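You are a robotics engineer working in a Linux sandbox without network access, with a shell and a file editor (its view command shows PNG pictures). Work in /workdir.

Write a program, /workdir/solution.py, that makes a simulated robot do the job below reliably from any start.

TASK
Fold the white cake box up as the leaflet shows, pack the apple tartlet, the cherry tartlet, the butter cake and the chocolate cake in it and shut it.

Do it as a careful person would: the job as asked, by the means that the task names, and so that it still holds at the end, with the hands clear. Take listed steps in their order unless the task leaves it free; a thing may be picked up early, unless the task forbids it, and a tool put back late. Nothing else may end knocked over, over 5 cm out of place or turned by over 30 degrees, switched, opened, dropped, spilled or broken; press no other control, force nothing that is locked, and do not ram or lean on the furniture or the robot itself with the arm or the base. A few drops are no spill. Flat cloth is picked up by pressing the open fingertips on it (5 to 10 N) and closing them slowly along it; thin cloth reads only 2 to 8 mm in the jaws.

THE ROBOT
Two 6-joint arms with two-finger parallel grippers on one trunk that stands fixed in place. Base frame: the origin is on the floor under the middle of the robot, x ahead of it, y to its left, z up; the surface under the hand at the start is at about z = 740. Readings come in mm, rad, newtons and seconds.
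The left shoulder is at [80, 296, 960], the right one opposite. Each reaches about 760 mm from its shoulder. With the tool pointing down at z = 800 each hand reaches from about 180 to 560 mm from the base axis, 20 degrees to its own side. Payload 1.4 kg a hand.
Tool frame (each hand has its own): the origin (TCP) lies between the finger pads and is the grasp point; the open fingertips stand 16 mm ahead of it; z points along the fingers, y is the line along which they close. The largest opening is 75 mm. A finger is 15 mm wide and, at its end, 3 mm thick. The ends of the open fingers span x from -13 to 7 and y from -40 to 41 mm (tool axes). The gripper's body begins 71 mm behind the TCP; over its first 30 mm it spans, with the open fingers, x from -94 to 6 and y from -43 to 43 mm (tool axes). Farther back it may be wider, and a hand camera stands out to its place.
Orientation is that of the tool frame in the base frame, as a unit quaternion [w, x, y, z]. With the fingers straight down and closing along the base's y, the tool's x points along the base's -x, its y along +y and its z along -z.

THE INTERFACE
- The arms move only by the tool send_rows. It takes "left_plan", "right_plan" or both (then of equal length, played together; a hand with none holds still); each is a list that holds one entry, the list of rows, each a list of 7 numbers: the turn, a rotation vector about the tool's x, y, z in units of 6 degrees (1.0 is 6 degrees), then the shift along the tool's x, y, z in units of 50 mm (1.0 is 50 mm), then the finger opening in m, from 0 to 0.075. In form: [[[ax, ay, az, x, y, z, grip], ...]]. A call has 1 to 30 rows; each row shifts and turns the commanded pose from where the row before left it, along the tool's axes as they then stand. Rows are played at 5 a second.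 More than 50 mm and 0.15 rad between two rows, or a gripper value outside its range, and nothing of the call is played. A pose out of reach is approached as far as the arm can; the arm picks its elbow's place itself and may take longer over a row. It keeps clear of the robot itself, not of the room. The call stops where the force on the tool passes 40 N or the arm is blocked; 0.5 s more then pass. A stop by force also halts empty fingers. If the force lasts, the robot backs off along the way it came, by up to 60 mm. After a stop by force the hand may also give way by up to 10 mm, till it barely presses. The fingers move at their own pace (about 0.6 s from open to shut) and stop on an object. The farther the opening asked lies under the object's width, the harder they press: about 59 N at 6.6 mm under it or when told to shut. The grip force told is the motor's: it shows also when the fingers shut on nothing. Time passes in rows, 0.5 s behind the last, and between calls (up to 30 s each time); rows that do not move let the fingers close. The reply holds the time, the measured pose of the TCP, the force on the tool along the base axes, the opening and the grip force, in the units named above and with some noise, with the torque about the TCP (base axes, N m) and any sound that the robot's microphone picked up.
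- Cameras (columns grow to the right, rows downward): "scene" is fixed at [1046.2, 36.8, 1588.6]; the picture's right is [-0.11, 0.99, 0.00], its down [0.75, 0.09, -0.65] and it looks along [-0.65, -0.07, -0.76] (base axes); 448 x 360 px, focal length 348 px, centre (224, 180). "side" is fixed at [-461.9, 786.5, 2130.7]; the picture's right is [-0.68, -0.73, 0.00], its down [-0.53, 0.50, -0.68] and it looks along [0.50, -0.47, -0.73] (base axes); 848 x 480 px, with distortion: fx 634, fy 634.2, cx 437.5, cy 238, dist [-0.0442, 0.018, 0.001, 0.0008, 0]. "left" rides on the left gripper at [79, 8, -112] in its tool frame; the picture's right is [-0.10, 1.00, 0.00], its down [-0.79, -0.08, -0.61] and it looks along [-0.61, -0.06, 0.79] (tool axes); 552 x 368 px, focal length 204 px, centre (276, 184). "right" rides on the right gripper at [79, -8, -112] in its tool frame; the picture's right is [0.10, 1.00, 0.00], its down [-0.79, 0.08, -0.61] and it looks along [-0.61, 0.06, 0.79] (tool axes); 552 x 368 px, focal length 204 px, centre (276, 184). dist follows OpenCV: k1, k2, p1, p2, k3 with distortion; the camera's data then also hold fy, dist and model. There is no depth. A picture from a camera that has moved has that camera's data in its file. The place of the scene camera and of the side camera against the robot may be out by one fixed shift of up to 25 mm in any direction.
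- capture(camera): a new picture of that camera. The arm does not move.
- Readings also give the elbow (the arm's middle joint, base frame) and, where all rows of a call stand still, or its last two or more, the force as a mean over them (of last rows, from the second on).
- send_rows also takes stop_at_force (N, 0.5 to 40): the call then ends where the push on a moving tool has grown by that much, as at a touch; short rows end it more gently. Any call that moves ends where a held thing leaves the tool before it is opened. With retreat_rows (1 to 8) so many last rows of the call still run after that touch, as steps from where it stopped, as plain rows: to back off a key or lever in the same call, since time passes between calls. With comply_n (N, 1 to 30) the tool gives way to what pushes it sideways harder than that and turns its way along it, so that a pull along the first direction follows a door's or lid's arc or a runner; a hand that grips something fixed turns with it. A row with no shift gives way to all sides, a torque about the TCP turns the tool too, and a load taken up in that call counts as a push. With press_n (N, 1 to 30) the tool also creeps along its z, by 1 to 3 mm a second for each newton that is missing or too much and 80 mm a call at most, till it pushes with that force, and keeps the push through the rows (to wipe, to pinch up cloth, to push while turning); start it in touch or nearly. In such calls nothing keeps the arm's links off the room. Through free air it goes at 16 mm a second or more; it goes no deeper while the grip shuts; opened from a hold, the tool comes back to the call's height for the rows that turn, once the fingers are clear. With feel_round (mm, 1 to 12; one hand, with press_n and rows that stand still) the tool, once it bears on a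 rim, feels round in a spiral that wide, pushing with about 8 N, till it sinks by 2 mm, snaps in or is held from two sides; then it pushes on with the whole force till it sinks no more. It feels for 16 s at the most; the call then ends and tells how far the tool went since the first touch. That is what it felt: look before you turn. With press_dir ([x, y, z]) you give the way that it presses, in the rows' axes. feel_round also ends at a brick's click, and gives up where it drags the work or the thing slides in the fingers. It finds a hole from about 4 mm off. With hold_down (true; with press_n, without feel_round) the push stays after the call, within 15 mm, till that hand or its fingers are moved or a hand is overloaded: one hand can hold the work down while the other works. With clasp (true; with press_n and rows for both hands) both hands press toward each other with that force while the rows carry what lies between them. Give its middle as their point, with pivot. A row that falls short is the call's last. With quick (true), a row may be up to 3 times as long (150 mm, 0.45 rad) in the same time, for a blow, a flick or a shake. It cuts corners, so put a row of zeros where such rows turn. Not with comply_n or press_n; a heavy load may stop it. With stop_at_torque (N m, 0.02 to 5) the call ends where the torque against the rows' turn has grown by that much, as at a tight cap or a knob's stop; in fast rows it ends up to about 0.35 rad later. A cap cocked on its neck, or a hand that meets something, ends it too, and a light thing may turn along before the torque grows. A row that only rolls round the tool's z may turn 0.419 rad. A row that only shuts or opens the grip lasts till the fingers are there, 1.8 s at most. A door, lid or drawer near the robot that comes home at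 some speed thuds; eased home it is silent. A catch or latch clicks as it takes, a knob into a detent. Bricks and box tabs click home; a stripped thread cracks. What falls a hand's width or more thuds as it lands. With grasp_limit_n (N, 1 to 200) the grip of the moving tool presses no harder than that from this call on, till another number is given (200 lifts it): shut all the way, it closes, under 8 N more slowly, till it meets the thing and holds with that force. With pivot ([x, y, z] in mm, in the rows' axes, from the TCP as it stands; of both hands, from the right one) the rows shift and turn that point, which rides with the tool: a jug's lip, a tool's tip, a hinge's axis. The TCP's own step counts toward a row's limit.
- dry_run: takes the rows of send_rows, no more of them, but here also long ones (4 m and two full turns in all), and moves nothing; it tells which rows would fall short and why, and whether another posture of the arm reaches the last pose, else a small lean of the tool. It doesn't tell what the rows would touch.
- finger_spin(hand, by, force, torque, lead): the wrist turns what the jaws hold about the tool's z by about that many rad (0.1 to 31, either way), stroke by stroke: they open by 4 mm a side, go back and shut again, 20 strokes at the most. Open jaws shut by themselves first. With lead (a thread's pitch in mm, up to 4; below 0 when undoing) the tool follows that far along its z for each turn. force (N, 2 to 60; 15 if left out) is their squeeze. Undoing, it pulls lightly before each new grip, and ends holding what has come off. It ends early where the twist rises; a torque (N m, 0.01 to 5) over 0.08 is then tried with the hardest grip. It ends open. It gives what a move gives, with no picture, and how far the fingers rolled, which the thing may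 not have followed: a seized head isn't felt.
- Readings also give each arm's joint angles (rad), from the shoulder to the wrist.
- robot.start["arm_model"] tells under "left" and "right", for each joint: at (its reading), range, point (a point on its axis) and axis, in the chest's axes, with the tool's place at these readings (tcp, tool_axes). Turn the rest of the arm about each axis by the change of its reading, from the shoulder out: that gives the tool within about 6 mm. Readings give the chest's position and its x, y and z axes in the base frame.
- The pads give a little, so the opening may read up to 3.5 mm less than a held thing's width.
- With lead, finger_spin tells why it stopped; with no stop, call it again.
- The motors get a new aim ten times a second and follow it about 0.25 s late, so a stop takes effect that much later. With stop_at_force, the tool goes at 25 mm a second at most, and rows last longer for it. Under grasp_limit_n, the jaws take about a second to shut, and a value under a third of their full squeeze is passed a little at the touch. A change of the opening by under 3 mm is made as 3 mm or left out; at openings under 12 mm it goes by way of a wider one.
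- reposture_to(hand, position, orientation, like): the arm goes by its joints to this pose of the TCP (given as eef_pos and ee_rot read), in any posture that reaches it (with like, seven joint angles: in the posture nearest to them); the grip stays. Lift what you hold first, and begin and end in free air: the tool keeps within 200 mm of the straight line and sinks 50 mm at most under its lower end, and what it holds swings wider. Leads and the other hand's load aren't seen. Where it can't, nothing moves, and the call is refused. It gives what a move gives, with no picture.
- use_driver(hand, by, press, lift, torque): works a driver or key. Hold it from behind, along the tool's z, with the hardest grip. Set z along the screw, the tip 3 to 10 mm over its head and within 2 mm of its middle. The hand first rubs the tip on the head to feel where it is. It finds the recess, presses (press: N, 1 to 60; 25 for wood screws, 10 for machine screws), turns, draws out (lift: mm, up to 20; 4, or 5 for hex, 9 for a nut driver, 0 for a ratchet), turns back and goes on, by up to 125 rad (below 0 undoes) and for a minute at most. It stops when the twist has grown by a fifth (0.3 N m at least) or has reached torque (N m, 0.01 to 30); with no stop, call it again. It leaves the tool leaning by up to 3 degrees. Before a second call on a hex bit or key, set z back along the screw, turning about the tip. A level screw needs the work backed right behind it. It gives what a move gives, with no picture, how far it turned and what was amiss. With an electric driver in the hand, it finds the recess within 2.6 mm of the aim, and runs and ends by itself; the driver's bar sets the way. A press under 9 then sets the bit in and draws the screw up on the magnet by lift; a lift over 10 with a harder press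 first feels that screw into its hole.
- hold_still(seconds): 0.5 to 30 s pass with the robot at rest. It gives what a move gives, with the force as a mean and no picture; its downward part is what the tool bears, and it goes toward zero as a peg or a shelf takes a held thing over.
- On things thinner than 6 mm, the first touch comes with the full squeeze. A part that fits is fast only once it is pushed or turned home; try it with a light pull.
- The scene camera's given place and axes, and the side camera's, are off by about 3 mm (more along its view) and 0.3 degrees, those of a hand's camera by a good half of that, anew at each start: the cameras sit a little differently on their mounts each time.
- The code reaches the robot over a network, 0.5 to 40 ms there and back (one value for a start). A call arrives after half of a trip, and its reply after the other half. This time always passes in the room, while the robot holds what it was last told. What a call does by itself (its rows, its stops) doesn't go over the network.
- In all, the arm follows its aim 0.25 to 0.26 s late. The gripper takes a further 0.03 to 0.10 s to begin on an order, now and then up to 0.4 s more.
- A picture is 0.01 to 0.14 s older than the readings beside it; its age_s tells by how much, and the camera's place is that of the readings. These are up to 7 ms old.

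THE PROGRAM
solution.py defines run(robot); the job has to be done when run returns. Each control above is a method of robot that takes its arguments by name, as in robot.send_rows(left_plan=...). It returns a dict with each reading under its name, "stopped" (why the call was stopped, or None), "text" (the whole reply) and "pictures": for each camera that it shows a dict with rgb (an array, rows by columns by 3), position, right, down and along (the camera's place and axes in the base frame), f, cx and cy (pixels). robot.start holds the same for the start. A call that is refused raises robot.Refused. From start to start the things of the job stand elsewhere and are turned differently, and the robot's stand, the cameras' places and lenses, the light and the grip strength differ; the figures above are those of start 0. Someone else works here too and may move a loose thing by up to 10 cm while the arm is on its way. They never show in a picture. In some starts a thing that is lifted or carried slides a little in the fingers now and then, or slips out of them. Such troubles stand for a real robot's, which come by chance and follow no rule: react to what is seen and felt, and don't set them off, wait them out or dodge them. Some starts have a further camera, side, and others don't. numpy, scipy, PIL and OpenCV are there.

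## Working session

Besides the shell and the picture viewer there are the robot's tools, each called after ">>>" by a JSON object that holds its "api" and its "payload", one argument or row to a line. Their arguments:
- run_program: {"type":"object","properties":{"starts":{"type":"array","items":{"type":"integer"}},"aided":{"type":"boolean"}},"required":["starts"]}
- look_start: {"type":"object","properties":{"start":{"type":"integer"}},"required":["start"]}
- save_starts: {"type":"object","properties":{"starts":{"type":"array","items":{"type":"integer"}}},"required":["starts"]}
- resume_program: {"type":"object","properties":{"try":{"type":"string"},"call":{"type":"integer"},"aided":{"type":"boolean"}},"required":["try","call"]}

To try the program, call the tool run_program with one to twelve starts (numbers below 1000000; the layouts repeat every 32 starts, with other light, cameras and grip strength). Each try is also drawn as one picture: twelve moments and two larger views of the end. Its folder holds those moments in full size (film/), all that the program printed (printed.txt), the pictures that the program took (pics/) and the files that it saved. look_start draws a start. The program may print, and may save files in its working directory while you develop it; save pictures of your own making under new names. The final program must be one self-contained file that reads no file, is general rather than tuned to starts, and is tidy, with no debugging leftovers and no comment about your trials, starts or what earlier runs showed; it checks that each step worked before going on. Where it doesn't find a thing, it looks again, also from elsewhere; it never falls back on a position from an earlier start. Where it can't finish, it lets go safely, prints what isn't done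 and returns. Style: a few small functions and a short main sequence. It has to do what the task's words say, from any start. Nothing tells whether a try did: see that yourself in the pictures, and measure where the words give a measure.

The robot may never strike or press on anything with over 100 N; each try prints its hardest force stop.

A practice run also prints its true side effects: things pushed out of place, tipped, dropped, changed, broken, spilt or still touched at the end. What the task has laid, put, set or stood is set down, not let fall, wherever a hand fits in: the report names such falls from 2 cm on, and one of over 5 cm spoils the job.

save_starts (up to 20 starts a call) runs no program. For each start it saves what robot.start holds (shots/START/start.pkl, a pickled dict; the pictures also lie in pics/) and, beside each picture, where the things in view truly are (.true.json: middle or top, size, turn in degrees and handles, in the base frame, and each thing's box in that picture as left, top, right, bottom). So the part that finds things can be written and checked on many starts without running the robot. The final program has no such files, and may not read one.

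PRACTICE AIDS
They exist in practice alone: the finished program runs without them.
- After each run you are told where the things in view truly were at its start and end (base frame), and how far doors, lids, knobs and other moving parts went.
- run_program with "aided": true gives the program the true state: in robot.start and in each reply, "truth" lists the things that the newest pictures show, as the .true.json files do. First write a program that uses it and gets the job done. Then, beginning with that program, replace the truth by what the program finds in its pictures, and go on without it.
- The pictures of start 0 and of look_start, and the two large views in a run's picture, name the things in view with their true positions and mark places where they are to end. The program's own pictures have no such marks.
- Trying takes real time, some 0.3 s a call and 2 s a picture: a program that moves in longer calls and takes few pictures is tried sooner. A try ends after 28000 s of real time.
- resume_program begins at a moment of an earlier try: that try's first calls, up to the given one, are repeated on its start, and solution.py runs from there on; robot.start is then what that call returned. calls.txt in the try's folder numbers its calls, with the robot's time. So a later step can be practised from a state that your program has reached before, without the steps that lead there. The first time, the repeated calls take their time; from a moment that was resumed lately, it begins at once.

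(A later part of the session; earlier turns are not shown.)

```bash
cd /workdir && cat src/e_rig.py src/g_plan.py
```

```text
NO_PUSH = np.zeros(3)
TOP = block(np.eye(4), (100, -2000, 600), (2000, 2000, TABLE))
AMPLE = 20.0
NEAR, FAR = (12, 8, 5, 3, 3), (24, 16, 10, 6, 4, 3)


class Rig:
    """Both arms, what is known of the box and of the things round it, and moves that keep clear of them."""

    def __init__(self, robot):
        self.robot = robot
        self.arms = [Arm(robot.start, name) for name in SIGN]
        self.place, self.angles, self.doubt = np.array([420.0, 0, 0]), {}, {}
        self.eyes = {arm: self.view(arm, robot.start) for arm in self.arms}
        self.table, self.tall, self.low = None, [], []
        self.cover = np.diag(np.r_[99, 99, 30, Arm.SPREAD, Arm.SPREAD] ** 2)
        self.holder, self.clicks, self.tries, self.lost = None, 0, 0, True
        self.random = np.random.default_rng(0)

    @property
    def box(self):
        return on_table(*self.place)

    def other(self, arm):
        return self.arms[arm is self.arms[0]]

    def inland(self, point):
        """How far a point is in from the table's edge."""
        return cv2.pointPolygonTest(self.table, point[:2], True)

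    def scene(self, without=(), box=None, **angles):
        """The box's panels as blocks, with some creases at other angles."""
        blocks = panel_blocks(self.box if box is None else box, {**self.angles, **angles})
        return blocks, blocks[[name not in without for name in BRICK_NAMES]]

    def margin(self, arm, q, width, scene, others=NO_LOAD, T=None):
        """How freely the arm stands at q, in mm; below 0 it cannot stand there."""
        fingers, hand, links, hull = arm.balls(q, width, T)
        things = [*STAND, *self.tall, *self.low]
        own = np.linalg.norm(hand[..., None, :3] - links[..., None, 4:, :3], axis=-1) - hand[..., 3:] - links[..., None, 4:, 3]
        return np.min([2.5 * arm.slack(q), room(hull[..., len(JAWS):, :], [TOP, *things, *scene[0]]) - 5, room(fingers, things) - 3,
                       4 * room(fingers, scene[1]), 4 * ((fingers[..., 2] - fingers[..., 3]).min(-1) - TABLE + 7),
                       own.min((-1, -2)) + 10, room(hull, STAND) - 10, apart(hull, others) - 15], 0)

    def body(self, arm, q=None):
        """The balls of an arm, both where it stands and where it is sent, or else at q."""
        return arm.balls(np.array([arm.aim, arm.beyond] if q is None else q), 0)[3].reshape(-1, 4)

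    def swept(self, option):
        """The balls of an option's arm at all its stations: where they are, and where they are sent to make their push."""
        arm, _, stations = option[:3]
        qs = arm.joints(np.array([station[0] for station in stations]))
        sent = [q + arm.give(q, station[3]) if station[3:] else q for q, station in zip(qs, stations)]
        return self.body(arm, np.array([qs, sent])).reshape(2, -1, 4)

    def ranked(self, options, others=NO_LOAD, least=0):
        """Those options (arm, cost, [(pose, opening, scene)], details) that have the least margin asked, with their scores, the best first.
        After failed tries the scores are partly drawn by lot, so that another way gets its turn."""
        options, groups = list(options), collections.defaultdict(list)
        margins = np.full(len(options), AMPLE)
        for k, (arm, _, stations, *_) in enumerate(options):
            for T, width, scene, *_ in stations[-1:] + stations[:-1]:
                groups[arm, width, id(scene)].append((k, T, scene))
        for (arm, width, _), group in groups.items():
            if alive := [(k, T) for k, T, _ in group if margins[k] >= least]:
                ks, T = map(np.array, zip(*alive))
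                q = arm.joints(T)
                margin = 2.5 * arm.slack(q)
                if (within := margin >= least).any():
                    margin[within] = self.margin(arm, q[within], width, group[0][2], others, T[within])
                np.minimum.at(margins, ks, margin)
        return sorted(((margin - option[1] - 4 * self.tries * self.random.random(), option) for margin, option in zip(margins, options) if margin >= least), key=lambda pair: -pair[0])

    def hear(self, reply):
        self.clicks += str(reply.get('heard')).count('click')
        for arm in self.arms:
            arm.hear(reply)

    def wait(self, seconds):
        self.hear(self.robot.hold_still(seconds=seconds))

    def play(self, plans, **options):
        """Run each arm in plans through its steps (joint angles, opening, push); tell whether all were played."""
        while all(plans.values()):
            sent, rows = {arm: [(arm.sent, arm.aim)] for arm in plans}, {arm: [] for arm in plans}
            for arm, steps in plans.items():
                for step in steps[:30]:
                    rows[arm].append(arm.row(*step))
                    sent[arm].append((arm.sent, arm.aim))
            self.reply = self.robot.send_rows(**{arm.name + '_plan': [rows[arm]] for arm in plans}, **options)
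            self.hear(self.reply)
            short = re.search(r'row (\d+).*short by ([\d.]+) mm', ' '.join(str(self.reply[key]) for key in self.reply if 'out of reach' in key))
            done = 30
            if self.reply['stopped']:
                log('STOP', self.reply['stopped'])
                for arm in plans:
                    arm.rebase()
                slid = re.search(r'row (\d+).*left the tool', self.reply['stopped'])
                if slid and len(arm.load):
                    arm.load = NO_LOAD
                    return False
                if not slid:
                    return False
                done = int(slid[1]) - 1
            elif short:
                log('SHORT', short[0])
                for arm in plans:
                    (before, arm.aim), (after, _) = sent[arm][int(short[1]) - 1:][:2]
                    step = gap(before, after)
                    arm.sent = nudge(before, step * max(0, 1 - float(short[2]) / (np.linalg.norm(step[:3]) + 0.1)))
                return False
            plans = {arm: steps[done:] for arm, steps in plans.items()}
        return True

    def together(self, moves, **options):
        """Move each arm in moves through its (poses, openings, pushes)."""
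        plans = {arm: list(zip(arm.joints(np.array(poses)), np.broadcast_to(arm.grip if grip is None else grip, len(poses)), np.broadcast_to(push, (len(poses), 3))))
                 for arm, (poses, grip, push) in moves.items()}
        if not self.play(plans, **options):
            raise Trouble('an arm was stopped')

    def move(self, arm, poses, grip=None, push=NO_PUSH, **options):
        self.together({arm: (poses, grip, push)}, **options)

    def go(self, arm, T, grip=None, push=NO_PUSH, step=15.0, **options):
        self.move(arm, line(arm.true(arm.aim), T, step), grip, push, **options)

    def route(self, arm, goal, width):
        """Joint angles along a free way to the goal: straight if possible, else by way of higher places."""
        scene, others, ends = self.scene(), self.body(self.other(arm)), np.array([arm.aim, goal])
        places, leeway = arm.true(ends)[:, :3, 3], np.minimum(self.margin(arm, ends, width, scene, others), 15) - 2

        def leg(a, b):
            n = int(max(np.abs(b - a).max() / 0.12, np.abs(b - a)[:5].sum() / 0.16, np.abs(b - a)[:3].sum() / 0.075)) + 1
            return np.r_[np.linspace(a, b, n + 1)[1:], [b]]

        def via(q, reach):
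            T = pose(self.random.normal([-0.2 * reach, 0, reach], reach / 3)) @ arm.true(q)
            return arm.joints(nudge(T, np.r_[0, 0, 0, self.random.normal(0, reach / 8, 3)]))

        for attempt in range(300):
            a, b = (via(q, self.random.uniform(40, 90 + attempt % 150 * 3)) for q in ends)
            stops = np.array([arm.aim, *([], [b], [a], [a, b])[min(attempt, 3)], goal])
            if arm.slack(stops[1:-1]).min(initial=9) > 3:
                qs = np.vstack([leg(*pair) for pair in zip(stops, stops[1:])])
                wanted = np.minimum((leeway + 0.2 * cdist(arm.true(qs)[:, :3, 3], places)).min(1), 2.5 * arm.slack(qs) - 0.1)
                if np.all(self.margin(arm, qs, width, scene, others) >= np.minimum(wanted, 35 if attempt < 150 else 10)):
                    return qs
        raise Trouble(f'no free way for the {arm.name} arm')

    def travel(self, arm, T, grip=None):
        grip = arm.grip if grip is None else grip
        if not self.play({arm: [(q, grip, NO_PUSH) for q in self.route(arm, arm.joints(T), grip)]}):
            raise Trouble(f'the {arm.name} arm was stopped on its way')
        if arm.settle():
            log('RESYNC', arm.name, np.degrees(arm.q - arm.aim))
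            self.play({arm: [(arm.aim, grip, NO_PUSH)] * 2})

    def park(self, arm):
        home = tool_at([270, -300 * SIGN[arm.name], TABLE + 190], DOWN)
        if np.abs(arm.joints(home) - arm.aim).max() > 0.05:
            self.travel(arm, home)

    def make_room(self, arm):
        """Park an arm; if the other is in its way, that one first."""
        try:
            self.park(arm)
        except Trouble:
            self.park(self.other(arm))
            self.park(arm)

    def clear(self):
        for arm in self.arms:
            self.make_room(arm)

    def view(self, arm, reply):
        """A view from a hand's camera, placed where that truly is."""
        view = View(reply['pictures'][arm.name]); self.last = view
        view.arm, view.mount, view.pic = arm, inv(arm.read) @ view.pose, reply['pictures'][arm.name]
        arm.errors[25:] = 0
        view.pose = nudge(arm.true() @ view.mount, arm.errors[19:25])
        return view

    def snap(self, arm):
        reply = self.robot.capture(camera=arm.name)
        self.truth = reply.get('truth')
        return self.view(arm, reply)

    def expect(self, angles, doubt):
        """Take creases to stand at these angles, give or take so many degrees."""
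        self.angles = {**self.angles, **angles}
        self.doubt.update(dict.fromkeys(angles, doubt))

    def match(self, view, place, drift, reaches):
        """Fit the box to a view, and learn from that where the box, its panels and the arm are. Tells whether it fitted."""
        arm, n, cover = view.arm, len(Arm.SPREAD), self.cover.copy()
        own = np.arange(n) + 3 + n * self.arms.index(arm)
        cover[own[25:]] = cover[:, own[25:]] = 0
        cover[own[25:], own[25:]] = Arm.SPREAD[25:] ** 2
        cover[:3, :3] += np.diag(np.square([drift[0], drift[0], drift[1]]))
        camera = lambda x: inv(on_table(*x[:3])) @ nudge(arm.true(x=x[own]) @ view.mount, x[own[19:25]])
        x = np.r_[place, self.arms[0].errors, self.arms[1].errors]
        C, J = camera(x), np.zeros((6, len(x)))
        for i in (0, 1, 2, *own):
            J[:, i] = gap(C, camera(x + 0.01 * (np.arange(len(x)) == i))) / 0.01
        S = J @ cover @ J.T
        fit = view.fit(C, S, self.angles, self.doubt, reaches)
        record(self, view, C, S, self.doubt, fit)
        if not fit or view.belies(inv(nudge(C, fit[0])), fit[2], np.eye(4)):
            return False
        shift, spread, self.angles, self.doubt = fit
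        K = cover @ J.T @ np.linalg.inv(S)
        x += K @ shift
        x += K @ gap(camera(x), nudge(C, shift))
        self.cover = cover - K @ (S - spread) @ K.T
        self.place, self.arms[0].errors, self.arms[1].errors = x[:3], x[3:3 + n], x[3 + n:]
        view.pose = self.box @ camera(x)
        return True

    def look(self, arm, drift=(0.5, 0.2)):
        """Check the box from where the hand is. It may have moved by about so many mm and degrees."""
        view = self.snap(arm)
        if not self.match(view, self.place, drift, NEAR) and view.belies(self.box, self.angles):
            raise Trouble('the box is not as expected')

    def search(self, arm, loose, earlier):
        """Find the box wherever it is in the hand's picture, and, with the earlier views, how its loose panels stand.
        A new place has to explain the pictures better than the known one."""
        view, angles, known, least = self.snap(arm), self.angles, self.table is not None, -np.inf
        self.doubt.update({name: min(8, 3 * self.doubt[name]) if earlier else 8 for name in loose})
        for place in itertools.chain([self.place] * known, view.search(self.place, angles, 170 if known else 400)):
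            self.angles, worth = likeliest([*earlier, view], on_table(*place), angles, loose)
            least, drift = (worth, (5, 2)) if place is self.place else (least, (60, 15))
            if worth >= least and self.match(view, place, drift, FAR):
                return view
        self.angles = angles




STRADDLE = 34.0
KEEPS = 0.59  # The part of its greatest bend that a crease keeps.
DOUBLE = 'front', 'top', 'inner', 'right front ear', 'left front ear'


def facing(normal, along, lean, flip):
    """A tool orientation that closes along normal and points along the other direction, leaned round normal."""
    y = flip * unit(normal)
    z = turn(unit(normal), lean) @ unit(along - y * (y @ along))
    return np.c_[np.cross(y, z), y, z]


def first(ranking):
    return ranking[0][1] if ranking else None


def steer(rig, arm, rows, **options):
    """Play rows of a pose and a push, both in the box's frame, and perhaps an opening."""
    poses, pushes, *widths = zip(*rows)
    rig.move(arm, [rig.box @ T for T in poses], *widths, push=np.array(pushes) @ rig.box[:3, :3].T, **options)


def pressing(rig, spots, force, option):
    """Ways for the other hand's shut fingers to hold the box down on the table at one of the spots, well away from what the option raises."""
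    arm, blocks = rig.other(option[0]), np.unique(np.vstack([station[2][0] for station in option[2][::2]]), axis=0)
    wide, now = blocks.copy(), rig.scene()
    wide[np.abs(wide[:, 2, 2]) < 0.97, :, 4] += 7
    scene, places = (blocks, wide), apply(rig.box, np.c_[spots, np.full(len(spots), 3)])
    turns = [(lean, arm.leaning(places.mean(0), lean, yaw, way)) for lean in (0, 20, 35) for way in (0, -35, 35, -70, 70)[:1 + lean] for yaw in range(-90, 91, 45)]
    leans, poses = map(np.array, zip(*((lean, tool_at(place + 5 * abs(R[2, 0]) * Z, R)) for place in places for lean, R in turns)))
    for lean, T, able in zip(leans, poses, np.minimum(force, arm.strength(arm.joints(poses), -Z))):
        if able > 0.75 * force and rig.inland(apply(T, TIP)) > 8:
            yield arm, lean / 20 + force - able, [(pose(45 * Z) @ T, 0, now), (pose(6 * Z) @ T, 0, scene, -able * Z)], inv(rig.box) @ T, able


def best_pair(rig, options, holds, least, misfit=lambda option, hold: 0):
    """The best option for one hand that leaves room for one of the holds of the other, and that hold."""
    best, top, known, swept = None, -np.inf, {}, {}
    for score, option in rig.ranked(options, least=least)[:16]:
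        arm, own = option[0], rig.swept(option)
        if arm not in known:
            known[arm] = rig.ranked((hold for hold in holds(option) if hold[0] is not arm), least=least)
        for other, hold in known[arm]:
            bound, cost = min(score, other - option[1]) - misfit(option, hold), option[1] + hold[1] + misfit(option, hold)
            if bound > top + 1:
                if id(hold) not in swept:
                    swept[id(hold)] = rig.swept(hold)
                balls, sent = swept[id(hold)]
                margin = apart(balls, own[0]) - 15
                if margin >= least and min(bound, margin - cost) > top and min(apart(sent, own[1]), room(sent, STAND)) > 18:
                    best, top = (option, hold), min(bound, margin - cost)
    return best


def let_go(rig):
    """Lift the hand that holds the box down."""
    arm, rig.holder = rig.holder, None
    if arm:
        rig.go(arm, arm.true(arm.aim))
        rig.go(arm, pose(45 * Z) @ arm.true(arm.aim))


def held_down(rig, what, ways, spots, force, wishes, states=(), crease=NO_PUSH):
    """Pick one of the ways to do a step, and let the other hand hold the box down at one of the spots.
    A push square to a crease would turn the box unless the hold is in line with it."""
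    holds = functools.partial(pressing, rig, spots, force)
    misfit = lambda *pair: abs(np.subtract(*(apply(way[2][-1][0], TIP) for way in pair)) @ rig.box[:3, :3] @ crease) / 6
    option, (holder, _, _, G, force) = arrange(rig, what, lambda least: best_pair(rig, ways(), holds, least, misfit), wishes, states)
    rig.make_room(option[0])
    rig.travel(holder, pose(45 * Z) @ rig.box @ G, 0)
    rig.look(holder)
    rig.holder = holder
    steer(rig, holder, [(pose(up * Z) @ G, NO_PUSH) for up in (35, 25, 16, 9, 4, 1, 0)] + [(G, -part * force * Z) for part in (0.1, 0.25, 0.45, 0.65, 0.85, 1)])
    return option


def pinching(rig, panel, spots, leans, states, now=None, width=STRADDLE):
    """Ways to pinch a panel and follow it through the states. Shutting the fingers twists it to the first of them."""
    now, words = now or rig.angles, panel.split()
    ahead, parts = abs(states[0].get(panel, 0) - now.get(panel, 0)), DOUBLE if panel == 'front' else [panel]
    mirror = [SIGN.get(words[0], 1), -1 if 'front' in words else 1, 1]
    picks = [states[k] for k in np.unique(np.linspace(0, len(states) - 1, 6).astype(int))]
    frames = [(panel_poses(rig.box, state)[panel], rig.scene(parts, **state)) for state in picks]
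    now, scene = panel_poses(rig.box, now)[panel], rig.scene(parts, **now)
    square_on, width = np.cross(PANELS[panel][2], Z), width + 0.5 * ahead
    for spot, lean, flip in itertools.product(spots, leans, (1, -1)):
        spot = np.r_[spot, 0][:3] * mirror
        G = tool_at(spot, facing(Z, square_on, lean, flip))
        T = tool_at(apply(now, spot), (frames[0][0] @ G)[:3, :3])
        stations = [(backed(T, by), width, scene) for by in (45, 0)] + [(P @ G, 3, scene) for P, scene in frames]
        for arm in rig.arms:
            yield arm, ahead / 8, stations, panel, G, states


def pinch(rig, grasp, look=True):
    """Come up to a panel, look where it is, and shut the fingers on it."""
    arm, _, stations, panel, G, states = grasp
    rig.travel(arm, *stations[0][:2])
    if look:
        rig.look(arm)
    spot = apply(panel_poses(rig.box, rig.angles)[panel] @ G, TIP)
    twisted = {**rig.angles, panel: max(rig.angles.get(panel, 0), states[0].get(panel, 0))}
    end = panel_poses(rig.box, twisted)[panel] @ G
    T = tool_at(spot, end[:3, :3])
    shut = line(T, end, 6)
    rig.move(arm, line(arm.true(arm.aim), backed(T, 35)) + line(backed(T, 35), T, 8))
    rig.move(arm, shut + shut[-1:] * 3, np.r_[np.linspace(arm.grip, 14, len(shut)), 0, 0, 0]); peek(rig, 'pinched', arm)
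    if arm.width < 1:
        raise Trouble(f'missed the {panel}')
    rig.angles, arm.bite = twisted, inv(panel_poses(rig.box, twisted)[panel]) @ arm.true()


def follow(rig, grasp, *stops, push=NO_PUSH, helper=None):
    """Take the pinched panel through the stops. A push given as a number is square to the lid."""
    states = sweep(rig.angles, *stops)
    frames = [panel_poses(rig.box, state) for state in states]
    push = np.array([push * F['lid'][:3, 2] for F in frames]) if np.isscalar(push) else push
    rig.together({way[0]: ([F[way[3]] @ way[4] for F in frames], None, force) for way, force in ((grasp, push), (helper, -0.5 * push - 2 * Z)) if way})
    rig.angles = states[-1]


def carried(rig, grasp):
    """Update the box's place and pitch from where the hand that pinches it has got to."""
    arm, _, _, panel, _, _ = grasp
    poses = panel_poses(rig.box, rig.angles)
    floor = arm.true() @ inv(arm.bite) @ inv(poses[panel]) @ poses['floor']
    yaw = np.degrees(np.arctan2(floor[1, 0], floor[0, 0]))
    rig.place = np.r_[(apply(floor, -74 * Y) + turn(Z, yaw) @ (74 * Y))[:2], rig.place[2] + wrap(yaw - rig.place[2])]
    pitched = {'pitch': np.degrees(np.arcsin(floor[2, 1]))} if rig.angles.get('pitch') else {}
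    rig.angles = {name: a for name, a in rig.angles.items() if name not in MOVES} | pitched


def release(rig, arm, width=STRADDLE, **options):
    T = arm.true(arm.aim)
    rig.move(arm, [T] * 2 + line(T, backed(T, 45)), width, **options)


PLACES = np.array(list(itertools.product(range(280, 561, 20), range(-200, 201, 25), range(-180, 180, 10))), float)


def stretched(places):
    """Places (x, y, yaw) as points that lie as far apart as the box has to move between them."""
    x, y, yaw = np.transpose(places)
    return np.c_[x, y, 130 * np.cos(np.radians(yaw)), 130 * np.sin(np.radians(yaw))]


def contour(state):
    """Points along the rims of all panels, as balls in the box's frame."""
    points = np.vstack([apply(T, RIMS[name][0][::3]) for name, T in panel_poses(np.eye(4), state).items()])
    return np.c_[points, np.zeros(len(points))]


def free(rig, places, least):
    """At which places the blank lies well on the table and clear of the things round it. Near its own place it may be as close to them as now."""
    balls, things, places = contour(rig.angles), [*STAND, *rig.tall, *rig.low], np.r_[[rig.place], places]
    gaps = np.array([min(room(moved(on_table(*place), balls), things), rig.inland(place) - 45) for place in places])
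    return (gaps > np.minimum(least, gaps[0] - 2 + 0.1 * cdist(stretched(places), stretched(places[:1]))[:, 0]))[1:]


def handles(rig):
    return [side for side in SIDES if rig.angles.get(side, 0) > 60]


def way_to(rig, wishes, good):
    """A chain of free places back to the box's own from one that is good, sought near those wished for and their mirror images."""
    places = PLACES if handles(rig) else np.unique(PLACES * (1, 1, 0), axis=0) + (0, 0, rig.place[2])
    places = np.r_[[rig.place], places[free(rig, places, 12)]]
    points, wishes = stretched(places), stretched(wishes + [(x, -y, -180 - yaw) for x, y, yaw in wishes])
    far, before = dijkstra(KDTree(points).sparse_distance_matrix(KDTree(points), 42), indices=0, return_predecessors=True)
    order = np.argsort(0.15 * far + cdist(points, wishes, 'seuclidean', V=(1, 3, 1, 1)).min(1))
    try:
        for k in [k for k in order if 0 < far[k] < np.inf][:400]:
            rig.place = places[k]
            if good():
                return places[list(itertools.takewhile(bool, itertools.accumulate(before, lambda k, _: before[k], initial=k)))]
    finally:
        rig.place = places[0]
    raise Trouble('no good place for the box')


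def shifted(rig, place):
    dx, dy = (inv(rig.box) @ on_table(*place))[:2, 3]
    return {'dx': dx, 'dy': dy, 'spin': wrap(place[2] - rig.place[2])}


def dragging(rig, states):
    """Ways to take a side along through the states and to let it go."""
    for side in handles(rig):
        for arm, cost, stations, *rest in pinching(rig, side, [(116, y) for y in (-35, 0, 35)], range(-40, 41, 10), states):
            yield arm, cost, stations + [(backed(stations[-1][0], 35), *stations[-1][1:])], *rest


def drag(rig, grasp, goal):
    pinch(rig, grasp)
    follow(rig, grasp, shifted(rig, goal))
    carried(rig, grasp)
    release(rig, grasp[0])
    rig.look(grasp[0], (4, 2)); peek(rig, 'moved', grasp[0])


def sliding(rig, states):
    """Ways for the open fingertips to lie on the middle of the flat blank while it goes through the states."""
    ends, scene = [apply(panel_poses(rig.box, state)['floor'], [0, 40, SKIN]) for state in (states[0], states[-1])], rig.scene(PANELS)
    for arm, lean, yaw in itertools.product(rig.arms, (0, 10, 20, 30, 40), (0, -30, 30)):
        R = arm.leaning(ends[0], lean, yaw, yaw)
        yield arm, lean / 10, [(tool_at(end + (up + 5 * abs(R[2, 0])) * Z, R), 70, scene) for end in ends for up in (45, 0)]


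def slide(rig, option, goal):
    arm, _, ((above, *_), (start, *_), (away, *_), (end, *_)) = option
    rig.travel(arm, above, 70)
    rig.look(arm)
    rig.go(arm, start, step=7)
    rig.move(arm, [start] * 4, push=np.outer((3, 6, 10, 14), -Z))
    rig.go(arm, end, push=5 * unit((end - start)[:3, 3]) - 14 * Z, step=5); peek(rig, 'slid', arm)
    rig.go(arm, end)
    rig.go(arm, away)
    rig.place = goal
    sight(rig, arm, (), [])


def shift(rig, chain):
    """Move the box straight to the first place of the chain that it can be brought to. Returns the places before that."""
    ways, move = (dragging, drag) if handles(rig) else (sliding, slide)
    for n, goal in enumerate(chain):
        states = sweep(rig.angles, shifted(rig, goal))
        between = np.linspace(rig.place, np.r_[goal[:2], rig.place[2] + states[-1]['spin']], len(states))
        if (n + 1 == len(chain) or free(rig, between, 6).all()) and (way := first(rig.ranked(ways(rig, states)))):
            log('plan move', rig.place.round(), goal)
            rig.make_room(rig.other(way[0]))
            move(rig, way, goal)
            return chain[:n]
    raise Trouble('no way to move the box')


def arrange(rig, what, plan, wishes, states=()):
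    """The plan for a step, after moving the box if there is none where it is now, or no room for the states that it goes through.
    A plan is asked for with the least margin that it must have."""
    swept = np.vstack([NO_LOAD] + [contour({**rig.angles, **state}) for state in states[::3]])
    roomy = lambda least: room(moved(rig.box, swept[swept[:, 2] > 20]), [*STAND, *rig.tall]) > 10 + 2 * least
    for now, there in ((0, 2), (-2, 4), (-3, 6)):
        if found := roomy(now) and plan(now):
            log('plan', what, *[(o[0].name, round(o[1], 1)) for o in ([found] if isinstance(found[0], Arm) else found) if len(o) > 3])
            return found
        chain = way_to(rig, wishes, lambda: roomy(there) and plan(there))
        while len(chain):
            chain = shift(rig, chain)
    raise Trouble(f'no way to {what}')
```

```bash
cd /workdir && cat src/h_fold.py src/k_main.py
```

```text
# For sides and wings: the points of the edge to take, where to hold for prying and for bending, and places that suit.
FLAPS = {'side': ([(134, y) for y in (0, 30, -30, 55, -55)], [(103, y) for y in (0, -35, 35)],
                  list(itertools.product((-15, -40), (0, -45, 45))), [(400, 0, -90)]),
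         'wing': ([(121.5, y) for y in (190, 176, 210)], [(99, 190), (99, 165)],
                  list(itertools.product((-15, -45), (135, 170, 205))), [(345, 0, -90)])}


CHILDREN = {side: [name for name in PANELS if PANELS[name][0] == side] for side in SIDES}


def rubbing(rig, panel, states, roll):
    """Ways for the inner face of one finger to take a point of a panel's edge along through the states."""
    hand, kind = panel.split()
    width, out = 45, np.cross(Z, PANELS[panel][2])
    frames = [panel_poses(np.eye(4), {**rig.angles, **angles})[panel] for angles in states]
    picks = np.unique(np.linspace(0, len(states) - 1, 2 + len(states) // 15).astype(int))
    scenes = {k: rig.scene([panel] if roll > 10 else PANELS, **states[k]) for k in picks}
    finger = unit(Z + np.tan(np.radians(roll)) * out)
    along = np.array([F[:3, :3] @ out for F in frames])
    past = np.cross(finger, along) @ PANELS[panel][2]
    inward = -np.where(past[:, None] > 0, along, finger)
    for (cost, (x, y)), lean, flip in itertools.product(enumerate(FLAPS[kind][0]), (0, -15, 15, -30, 30, -42, 42), (1, -1)):
        R = facing(np.tan(np.radians(roll)) * Z - out, -Z, lean, flip)
        arc = np.array([apply(F, [SIGN[hand] * x, y, -SKIN]) for F in frames])
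        first = min((arc[0, 2] - 5 * abs(R[2, 0])) / finger[2], 12)
        overlap = np.interp(np.maximum.accumulate(past), (0, 0.4), (first, 12 - 5 * abs(R[2, 0])))
        tips = arc + overlap[:, None] * inward
        foot, *path = (tool_at(tip, R, TIP - flip * width / 2 * Y) for tip in [[*(tips[0] + 13 * out)[:2], 5 * abs(R[2, 0])], *tips])
        stations = [(pose(14 * out + 30 * Z) @ path[0], 0), (foot, 0)] + [(path[k], k) for k in scenes]
        for arm in rig.arms * (rig.inland(apply(rig.box, tips[0] + 13 * out)) > 0):
            yield arm, abs(lean) / 4 + cost, [(rig.box @ T, width, scenes[k]) for T, k in stations], foot, path, out, along


def engage(rig, option, force, down):
    """Feel for the table beside the panel's edge, and bring the fingertip against the edge. Returns its path, set to the table's height as felt."""
    arm, _, stations, foot, path, out, _ = option
    rig.travel(arm, *stations[0][:2])
    rig.look(arm)
    steer(rig, arm, [(pose(up * Z) @ foot, -press * Z) for up, press in ((18, 0), (9, 0), (4, 0), (1, 1), (0, 3), (0, 5), (0, 5))])
    felt = apply(arm.true(), TIP)[2] - apply(arm.true(arm.aim), TIP)[2]; log('   felt', felt)
    path = [pose(felt * Z) @ T for T in path]
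    steer(rig, arm, [(pose(off * out) @ path[0], -inward * out - down * Z) for off, inward in (
        (12, 0), (11, 0), (7, 1), (3, 1.5), *((0, inward) for inward in np.linspace(1.5, force, 4)))]); peek(rig, 'edge', arm)
    return path


def pry(rig, panel):
    """Hold a panel down and tip the rest of the blank up by the opposite edge, so that the panel stays a little raised."""
    hand, kind = panel.split()
    s, other, (_, spots, _, wishes) = SIGN[hand], f'{OPPOSITE[hand]} {kind}', FLAPS[kind]
    states = [{'roll': -s * by, panel: by} for by in np.r_[0:6:0.75, 6:43:2]]
    option = held_down(rig, 'pry up the ' + panel, lambda: rubbing(rig, other, states, 8), [(s * x, y) for x, y in spots], 26, wishes, states, Y)
    arm, *_, out, along = option
    path = engage(rig, option, 7, 3)
    steer(rig, arm, list(zip(path, 1.2 * np.cross(PANELS[panel][2], -along) - 7 * along))); peek(rig, 'top', arm)
    down = path[:12:-1]
    steer(rig, arm, [(T, -press * out) for T, press in zip(down, np.linspace(6, 2, len(down)))]
          + [(pose(off * out + up * Z) @ path[12], NO_PUSH) for off, up in ((0, -2), (4, -2), (10, -2), (20, -2), (20, 10))])
    let_go(rig); peek(rig, 'pried', arm)
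    rig.expect({panel: 5, other: rig.angles.get(other, 0)}, 5)
    inspect(rig, panel)


def bend(rig, panel):
    """Push a raised panel over with a fingertip, well past upright, and let its crease set there."""
    hand, kind = panel.split()
    (_, _, spots, wishes), now, top, force = FLAPS[kind], rig.angles[panel], 156, 4.3
    bends = np.r_[np.arange(now, 40, 2.5), np.arange(top, max(40, now), -4)[::-1]]
    option = held_down(rig, 'bend the ' + panel, lambda: rubbing(rig, panel, [{panel: a} for a in bends], 25), [(SIGN[hand] * x, y) for x, y in spots], 26, wishes, crease=Y)
    arm, *_, out, along = option
    normal = np.cross(PANELS[panel][2], along)
    ways = normal * np.interp(bends, (65, 90), (1, 1.33))[:, None] - along * np.interp(bends, (9, 65), (1.5, 0))[:, None]
    taut = np.interp(bends, (now, 1 + abs(now) / KEEPS), (np.interp(now, (15, 40), (1, 0.2)), 1))
    path = engage(rig, option, np.interp(now, (10, 30, 50), (5.5, 2.5, 1)), np.interp(now, (8, 14), (2, 0)))
    cuts = np.unique(np.r_[0, np.searchsorted(bends, (60, 90, 115, 133)), len(bends)])
    for start, end in zip(cuts, cuts[1:]):
        # At the end a side's ears come up against the flat walls. That takes more force, but too much would bend them outward.
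        jammed = kind == 'side' and end == len(bends)
        force = 6.4 if jammed else force
        for k in (start, end - 1, end - 1):
            steer(rig, arm, list(zip(path[k:end], force * (taut[:, None] * ways)[k:end])))
            lag = arm.lag(rig.box[:3, :3] @ normal[end - 1]); log('   at', bends[end - 1], 'force', force, 'lag', lag)
            force = max(force + 0.6 * lag, 4.3 if bends[end - 1] < 110 else 3.8)
            if lag < 1.5 or jammed:
                break
    peek(rig, f'bent {force:.1f}', arm)
    rig.wait(6)
    rest = KEEPS * top
    back = np.flatnonzero(bends > rest - 8)[::-2]
    steer(rig, arm, [(path[k], force * ways[k] * max(0, bends[k] - rest) / (top - rest)) for k in back]
          + [(pose(off * out + up * Z) @ path[back[-1]], NO_PUSH) for off, up in ((6, 4), (12, 15), (15, 30), (15, 45))])
    let_go(rig); peek(rig, 'set', arm)
    rig.expect({panel: 85 if kind == 'side' else rest, **dict.fromkeys(CHILDREN.get(panel, ()), -6)}, 8)
    inspect(rig, panel, *CHILDREN.get(panel, ()))


def tuck(rig, ear):
    """Pinch an ear and twist it in, well past square, and let its crease set there."""
    side, s = PANELS[ear][0], SIGN[ear.split()[0]]
    upright = min(rig.angles[side], 90)
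    spots = list(itertools.product((0, -60 * s), (-150, -100, -45, 0, 45, 100, 150, 200)))
    now, leans = {**rig.angles, side: min(rig.angles[side], 86)}, [a + b for a in (-90, 90) for b in (0, -10, 10, -20, 20, -30, 30)]
    ways = lambda: ((arm, cost + (156 - top) / 2, *rest) for top in (156, 151, 105)[:2 + (now[ear] < -5)] for ahead in (10, 30, 50)
                    for arm, cost, *rest in pinching(rig, ear, [(112, 102), (109, 115)], leans, sweep({**now, ear: now[ear] + ahead}, {ear: top})))
    grasp = held_down(rig, 'fold the ' + ear, ways, spots, 14, [(390, 0, -105), (340, 0, -10)])
    arm, first, top = grasp[0], grasp[5][0][ear], grasp[5][-1][ear]
    pinch(rig, grasp)
    follow(rig, grasp, {ear: top}); peek(rig, 'bent', arm)
    rig.wait(6)
    follow(rig, grasp, {ear: max(KEEPS * top, first)})
    release(rig, arm, STRADDLE + max(0, first - KEEPS * top))
    let_go(rig); peek(rig, 'folded', arm)
    rig.expect({ear: KEEPS * top, side: upright}, 2)
    rig.look(arm, (2, 1))


def tip_forward(rig, front):
    """Hold the front wall down and tip the box up by a side, so that the wall stays raised."""
    states = sweep({**rig.angles, front: 0}, {'pitch': 46, front: 46})
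    ways = lambda: (way for hand in SIGN for way in pinching(rig, hand + ' side', [(110, 20), (110, 45), (110, 58)], range(-50, 51, 10), states, states[0]))
    grasp = held_down(rig, 'tip the box forward', ways, list(itertools.product((0, -35, 35, -68, 68), (-108,))), 20, [(480, 0, -70), (420, 0, -50), (400, 0, -25)], states)
    arm = grasp[0]
    rig.expect({front: 0}, 2)
    pinch(rig, grasp)
    follow(rig, grasp, {'pitch': 46, front: 46}, push=3 * Z); peek(rig, 'tipped', arm)
    rig.wait(4)
    follow(rig, grasp, {'pitch': 27, front: 27}, push=Z)
    let_go(rig)
    follow(rig, grasp, {'pitch': 0})
    release(rig, arm); peek(rig, 'down', arm)
    rig.expect({front: 18}, 8)
    inspect(rig, front)


CHAIN = 'front', 'top', 'inner'


def rolling(state, x, R, flip):
    """The back of one finger behind the inner wall's edge, while the other opens to come down outside: pose, push, opening."""
    F, total = panel_poses(np.eye(4), state)['inner'], sum(state.values())
    roll, width = turn(X, np.interp(state['front'], (45, 90), (6, 0))), np.interp(total, (110, 145), (12, 48))
    finger = roll @ unit([0, 0.21, 1])
    inward = F[:3, 1] if np.cross(finger, F[:3, 1])[0] > 0 else -finger
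    tip = apply(F, [x, -174.5 if x else -171.5, -SKIN]) + ((17 if x else 14) - 5 * abs(R[2, 0])) * inward
    force = np.interp(total, (45, 103, 115, 190, 195), (2.6, 2.2, 4.6, 5.4, 7))
    return tool_at(tip, roll @ R, TIP + flip * (width / 2 + 2) * Y), force * (F[:3, 2] + np.interp(total, (55, 85), (1, 0)) * F[:3, 1]), width


def straddling(state, x, R, flip):
    """For a wall that has been rolled over before, one finger behind it and the other tilted up to come down on the inner wall: pose, push, opening."""
    tip, width, tilt = apply(panel_poses(np.eye(4), state)['front'], [x, -113, -SKIN]), state['width'], state['tilt']
    return tool_at(tip, turn(X, tilt) @ R, TIP - flip * width / 2 * Y), 4 * Y - np.interp(tilt, (0, 25), (8, 0)) * Z, width


def closing(rig):
    """Ways to take the front wall over the ears, and then to stand astride it on the floor."""
    now = {name: rig.angles.get(name, 0) for name in CHAIN}
    bent = lambda *least: {name: max(now[name], a) for name, a in zip(CHAIN, least)}
    if now['top'] + now['inner'] < 68:
        hand, states = rolling, sweep(now, bent(min(now['front'] + 18, 90), 7, 6), bent(90, 7, 6), bent(90, 90, 10), bent(90, 90, 25), step=3.5)
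    else:
        hand, states = straddling, sweep({**now, 'tilt': 40, 'width': 75}, bent(90), {'width': 52}, {**bent(90, 90, 25), 'tilt': 0, 'width': 40}, step=3.5)
    scenes = {k: rig.scene(('floor', *CHAIN), **states[k]) for k in np.linspace(0, len(states) - 1, 7).astype(int)}
    for x, lean, flip in itertools.product((0, 45, -45), (0, -15, 15, -30, 30), (1, -1)):
        R = facing(Y, -Z, lean, flip)
        rows = [(T, min(1, k / 5) * push, width) for k, state in enumerate(states) for T, push, width in [hand(state, x, R, flip)]]
        home = tool_at([x, -70.5, 3.5 + 5 * abs(R[2, 0])], R)
        stations = [(pose([0, -14, up]) @ rows[0][0], 0) for up in (42, 0)] + [(rows[k][0], k) for k in scenes] + [(home, len(rows) - 1)]
        for arm in rig.arms:
            yield arm, abs(lean) / 4, [(rig.box @ T, rows[k][2], scenes[k], rig.box[:3, :3] @ rows[k][1]) for T, k in stations], rows, home


def roll_over(rig):
    """Push the front wall up and the inner wall over the ears. Returns the arm, and its pose for standing astride them."""
    spots = list(itertools.product((-40, -20, 0, 20, 40), (20, 42)))
    arm, _, stations, rows, home = held_down(rig, 'roll the front wall over', lambda: closing(rig), spots, 17, [(400, -30, -35), (400, 0, -25)], crease=X)
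    rig.travel(arm, *stations[0][:2])
    rig.look(arm); peek(rig, 'behind', arm)
    steer(rig, arm, [(pose([0, y, z]) @ rows[0][0], *rows[0][1:]) for y, z in ((-14, 27), (-14, 12), (-14, 0), (-10, 0), (-5, 0))] + rows); peek(rig, 'rolled', arm)
    rig.expect(dict(zip(CHAIN, (55, 50, 30))), 8)
    return arm, home


def squeeze(rig, arm, home):
    """Slide one finger down the inner wall to the floor, and shut both fingers on the double wall."""
    height = lambda T: (inv(rig.box) @ T - home)[2, 3]
    top = height(arm.true(arm.aim))
    for force in (9, 14, 18):
        steer(rig, arm, [(pose([0, 13, up]) @ home, [0, 2, -force], 36) for up in (top, top, *np.linspace(top, 0, 12))] + [(pose(13 * Y) @ home, [0, 2, 6 - force], 36)]); peek(rig, 'down', arm)
        if height(arm.true()) < 40:
            steer(rig, arm, [(pose(max(w - 10, 0) / 2 * Y) @ home, [0, 2, -1], w) for w in (32, 28, 24, 20, 16, 12, 8, 4, 0, 0, 0)]); peek(rig, 'squeezed', arm)
        if 5 < arm.width < 11:
            let_go(rig)
            return rig.expect(dict.fromkeys(CHAIN, 90), 1)
        top = np.clip(height(arm.true()), 0, 35)
    raise Trouble('the inner wall does not go down')


def seat(rig, arm, home):
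    """Grip the double wall lightly and push down, so that one finger drags the inner wall along, till both tabs have clicked."""
    force = min(24, arm.strength(arm.aim, -Z))
    for up in (8, 8, 12, 8, 12, 8):
        T = pose(up * Z) @ home
        if rig.clicks < 2:
            steer(rig, arm, [(T, NO_PUSH, 13)] * 3, grasp_limit_n=200)
            steer(rig, arm, [(T, -part * force * Z, 0) for part in (0, 0, 0, 0, 0, 0, 0.2, 0.4, 0.6, 0.8, 0.9, 1, 1, 1, 0.7, 0.4, 0.2, 0, 0)], grasp_limit_n=12); peek(rig, 'seated', arm)
    steer(rig, arm, [(pose(up * Z) @ home, NO_PUSH, w) for up, w in ((8, 13), (8, 18), (10, 24), (25, 24), (40, 24), (55, 24), (68, 24))], grasp_limit_n=200); peek(rig, f'standing {rig.clicks}', arm)


def locking(rig):
    """Ways to set the shut fingertips crosswise on the front wall."""
    scene = rig.scene(DOUBLE)
    for arm, x, lean, flip in itertools.product(rig.arms, (0, 35, -35), range(-30, 31, 10), (1, -1)):
        T = tool_at([x, -68, 50], turn(Y, lean) @ facing(X, -Z, 0, flip))
        force = min(30, arm.strength(arm.joints(rig.box @ T), -Z))
        yield arm, abs(lean) / 3 + abs(x) / 10 + 30 - force, [(rig.box @ pose(up * Z) @ T, 0, scene) for up in (40, 0)], T, force


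def lock(rig):
    """Press on top of the front wall, so that its tabs go right home."""
    arm, _, stations, T, force = arrange(rig, 'press the tabs home', lambda least: first(rig.ranked(locking(rig), least=least)), [(400, -30, -45)])
    rig.make_room(rig.other(arm))
    rig.travel(arm, *stations[0][:2])
    rig.look(arm)
    steer(rig, arm, [(pose(up * Z) @ T, NO_PUSH) for up in (30, 20, 12, 6, 2)] + [(T, -part * force * Z) for part in (0.1, 0.25, 0.45, 0.65, 0.85, 1)]); peek(rig, 'pressed', arm)
    rig.wait(3)
    steer(rig, arm, [(pose(up * Z) @ T, -part * force * Z) for up, part in ((0, 0.6), (0, 0.3), (0, 0), (15, 0), (40, 0))]); peek(rig, f'locked {rig.clicks}', arm)
    rig.look(arm, (2, 1))


def close_front(rig, tabs):
    """Make the front wall double, with both its tabs clicked into their slots."""
    if rig.clicks < 2:
        arm, home = roll_over(rig)
        squeeze(rig, arm, home)
        seat(rig, arm, home)
        if rig.clicks < 2:
            survey(rig, CHAIN)
            if sum(rig.angles[name] for name in CHAIN) < 245:
                raise Trouble('the front wall has sprung open')
        else:
            rig.look(arm, (4, 2))
    rig.expect(dict.fromkeys(CHAIN, 90), 1)
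    lock(rig)
    rig.angles[tabs] = rig.clicks


def braced(rig, holds, state):
    """The holds, checked also against where the other hand takes the box."""
    scene = rig.scene(DOUBLE, **state)
    return [(arm, cost, stations + [(*stations[2][:2], scene)], *rest) for arm, cost, stations, *rest in holds]


def fold_flap(rig, flap):
    """One hand tips the box by its front wall so that the other can take the flap by one end, stand the lid up with it, and fold it.
    The wings give way to the fingers then."""
    tipped = {**rig.angles, 'pitch': 26}
    states = sweep(tipped, {'pitch': 0, 'back': 50}, {'back': 90}, {'back': 55}, {flap: 114, **dict.fromkeys(WINGS, 125)})
    ways = lambda: (way for s in (1, -1) for way in pinching(rig, flap, [(-s * 56, 285)], s * np.arange(40, 111, 10), states, tipped, 60))
    holds = lambda _: braced(rig, pinching(rig, 'front', [(x, 95, 3.5) for x in (0, 55, -55)], range(-45, 46, 15), sweep(rig.angles, tipped)), {'back': 90, 'lid': 10})
    grasp, hold = arrange(rig, 'fold the flap', lambda least: best_pair(rig, ways(), holds, least), [(390, 0, -75), (400, 0, -45), (400, 0, -15)], states)
    arm = grasp[0]
    rig.make_room(arm)
    pinch(rig, hold)
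    follow(rig, hold, {'pitch': 28}, push=-1.5 * Z); peek(rig, 'tipped', hold[0])
    carried(rig, hold); log('   carried', rig.place, rig.angles['pitch'])
    pinch(rig, grasp, look=False)
    follow(rig, grasp, {'pitch': 0, 'back': 50}, {'back': 92}, push=2, helper=hold); peek(rig, 'upright', arm)
    rig.wait(6)
    follow(rig, grasp, {'back': 55}, helper=hold)
    follow(rig, grasp, {flap: 114}, push=-1.2); peek(rig, 'bent', arm)
    rig.wait(4)
    follow(rig, grasp, {flap: 65})
    release(rig, arm); peek(rig, 'free', arm)
    carried(rig, hold)
    release(rig, hold[0])
    rig.expect({'back': 40}, 8)
    survey(rig, ['back', flap])


RAISED, UPRIGHT = 5.5, 76
# The steps in the leaflet's order: what to do, to which part, and how far that part has got when it is done.
STEPS = [*((pry, side, RAISED) for side in SIDES), *((bend, side, UPRIGHT) for side in SIDES),
         *((tuck, f'{hand} {end} ear', UPRIGHT) for hand in SIGN for end in ('front', 'back')),
         (tip_forward, 'front', 12), (close_front, 'tabs', 2),
         *((pry, wing, RAISED) for wing in WINGS), *((bend, wing, UPRIGHT) for wing in WINGS),
         (fold_flap, 'flap', 20), (pack, 'cakes', 4), (shut, 'lid', 172)]
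LOOSE = {**{side: [side, *ears] for side, ears in CHILDREN.items()}, 'tabs': CHAIN, 'flap': LID[:3], 'cakes': (), 'lid': LID[:3]}


def withdraw(rig):
    """Let go of everything without harm; a cake goes back where it came from."""
    for arm in sorted(rig.arms, key=lambda arm: arm is rig.holder):
        with contextlib.suppress(Trouble):
            if len(arm.load):
                carry(rig, arm, pose(54 * Z) @ arm.source)
                set_down(rig, arm, arm.source)
            elif arm.true()[2, 3] < TABLE + 170:
                release(rig, arm, min(75, arm.width + 24), grasp_limit_n=200)
    rig.holder, rig.lost, rig.angles = None, True, {name: a for name, a in rig.angles.items() if name not in MOVES}


def undone(rig, step):
    _, part, enough = step
    return rig.angles.get(part, 0) + rig.angles.get('back', 0) * (part == 'lid') < enough


def achieve(rig, step):
    """Try a step till it has worked, and tell whether it has. After trouble everything is looked at afresh,
    and an earlier step on the same panels that turns out to be undone is done again first."""
    before = STEPS[:STEPS.index(step)]
    loose, others = (list(LOOSE.get(part, [part])) for _, part, _ in (step, *(before or [step])[-1:]))
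    for rig.tries in range(7):
        try:
            if rig.lost:
                survey(rig, loose + [name for name in others if rig.tries > 2 and name not in loose])
            if undone(rig, step):
                action, part, _ = next((first for first in before if first[1] in loose and undone(rig, first)), step)
                log('STEP', action.__name__, part, rig.reply.get('t', '')); save(rig, f'{rig.robot.calls:03d}')
                action(rig, part)
            if not undone(rig, step):
                return True
            log('TROUBLE', 'only', rig.angles.get(step[1], 0))
        except Trouble as trouble:
            log('TROUBLE', trouble)
            withdraw(rig)
    return False


def work(rig, steps):
    left = list(itertools.dropwhile(lambda step: achieve(rig, step), steps))
    with contextlib.suppress(Trouble):
        rig.clear()
    for action, part, _ in left:
        print('Not done:', action.__name__.replace('_', ' '), part)


def run(robot):
    work(Rig(robot), STEPS)
```

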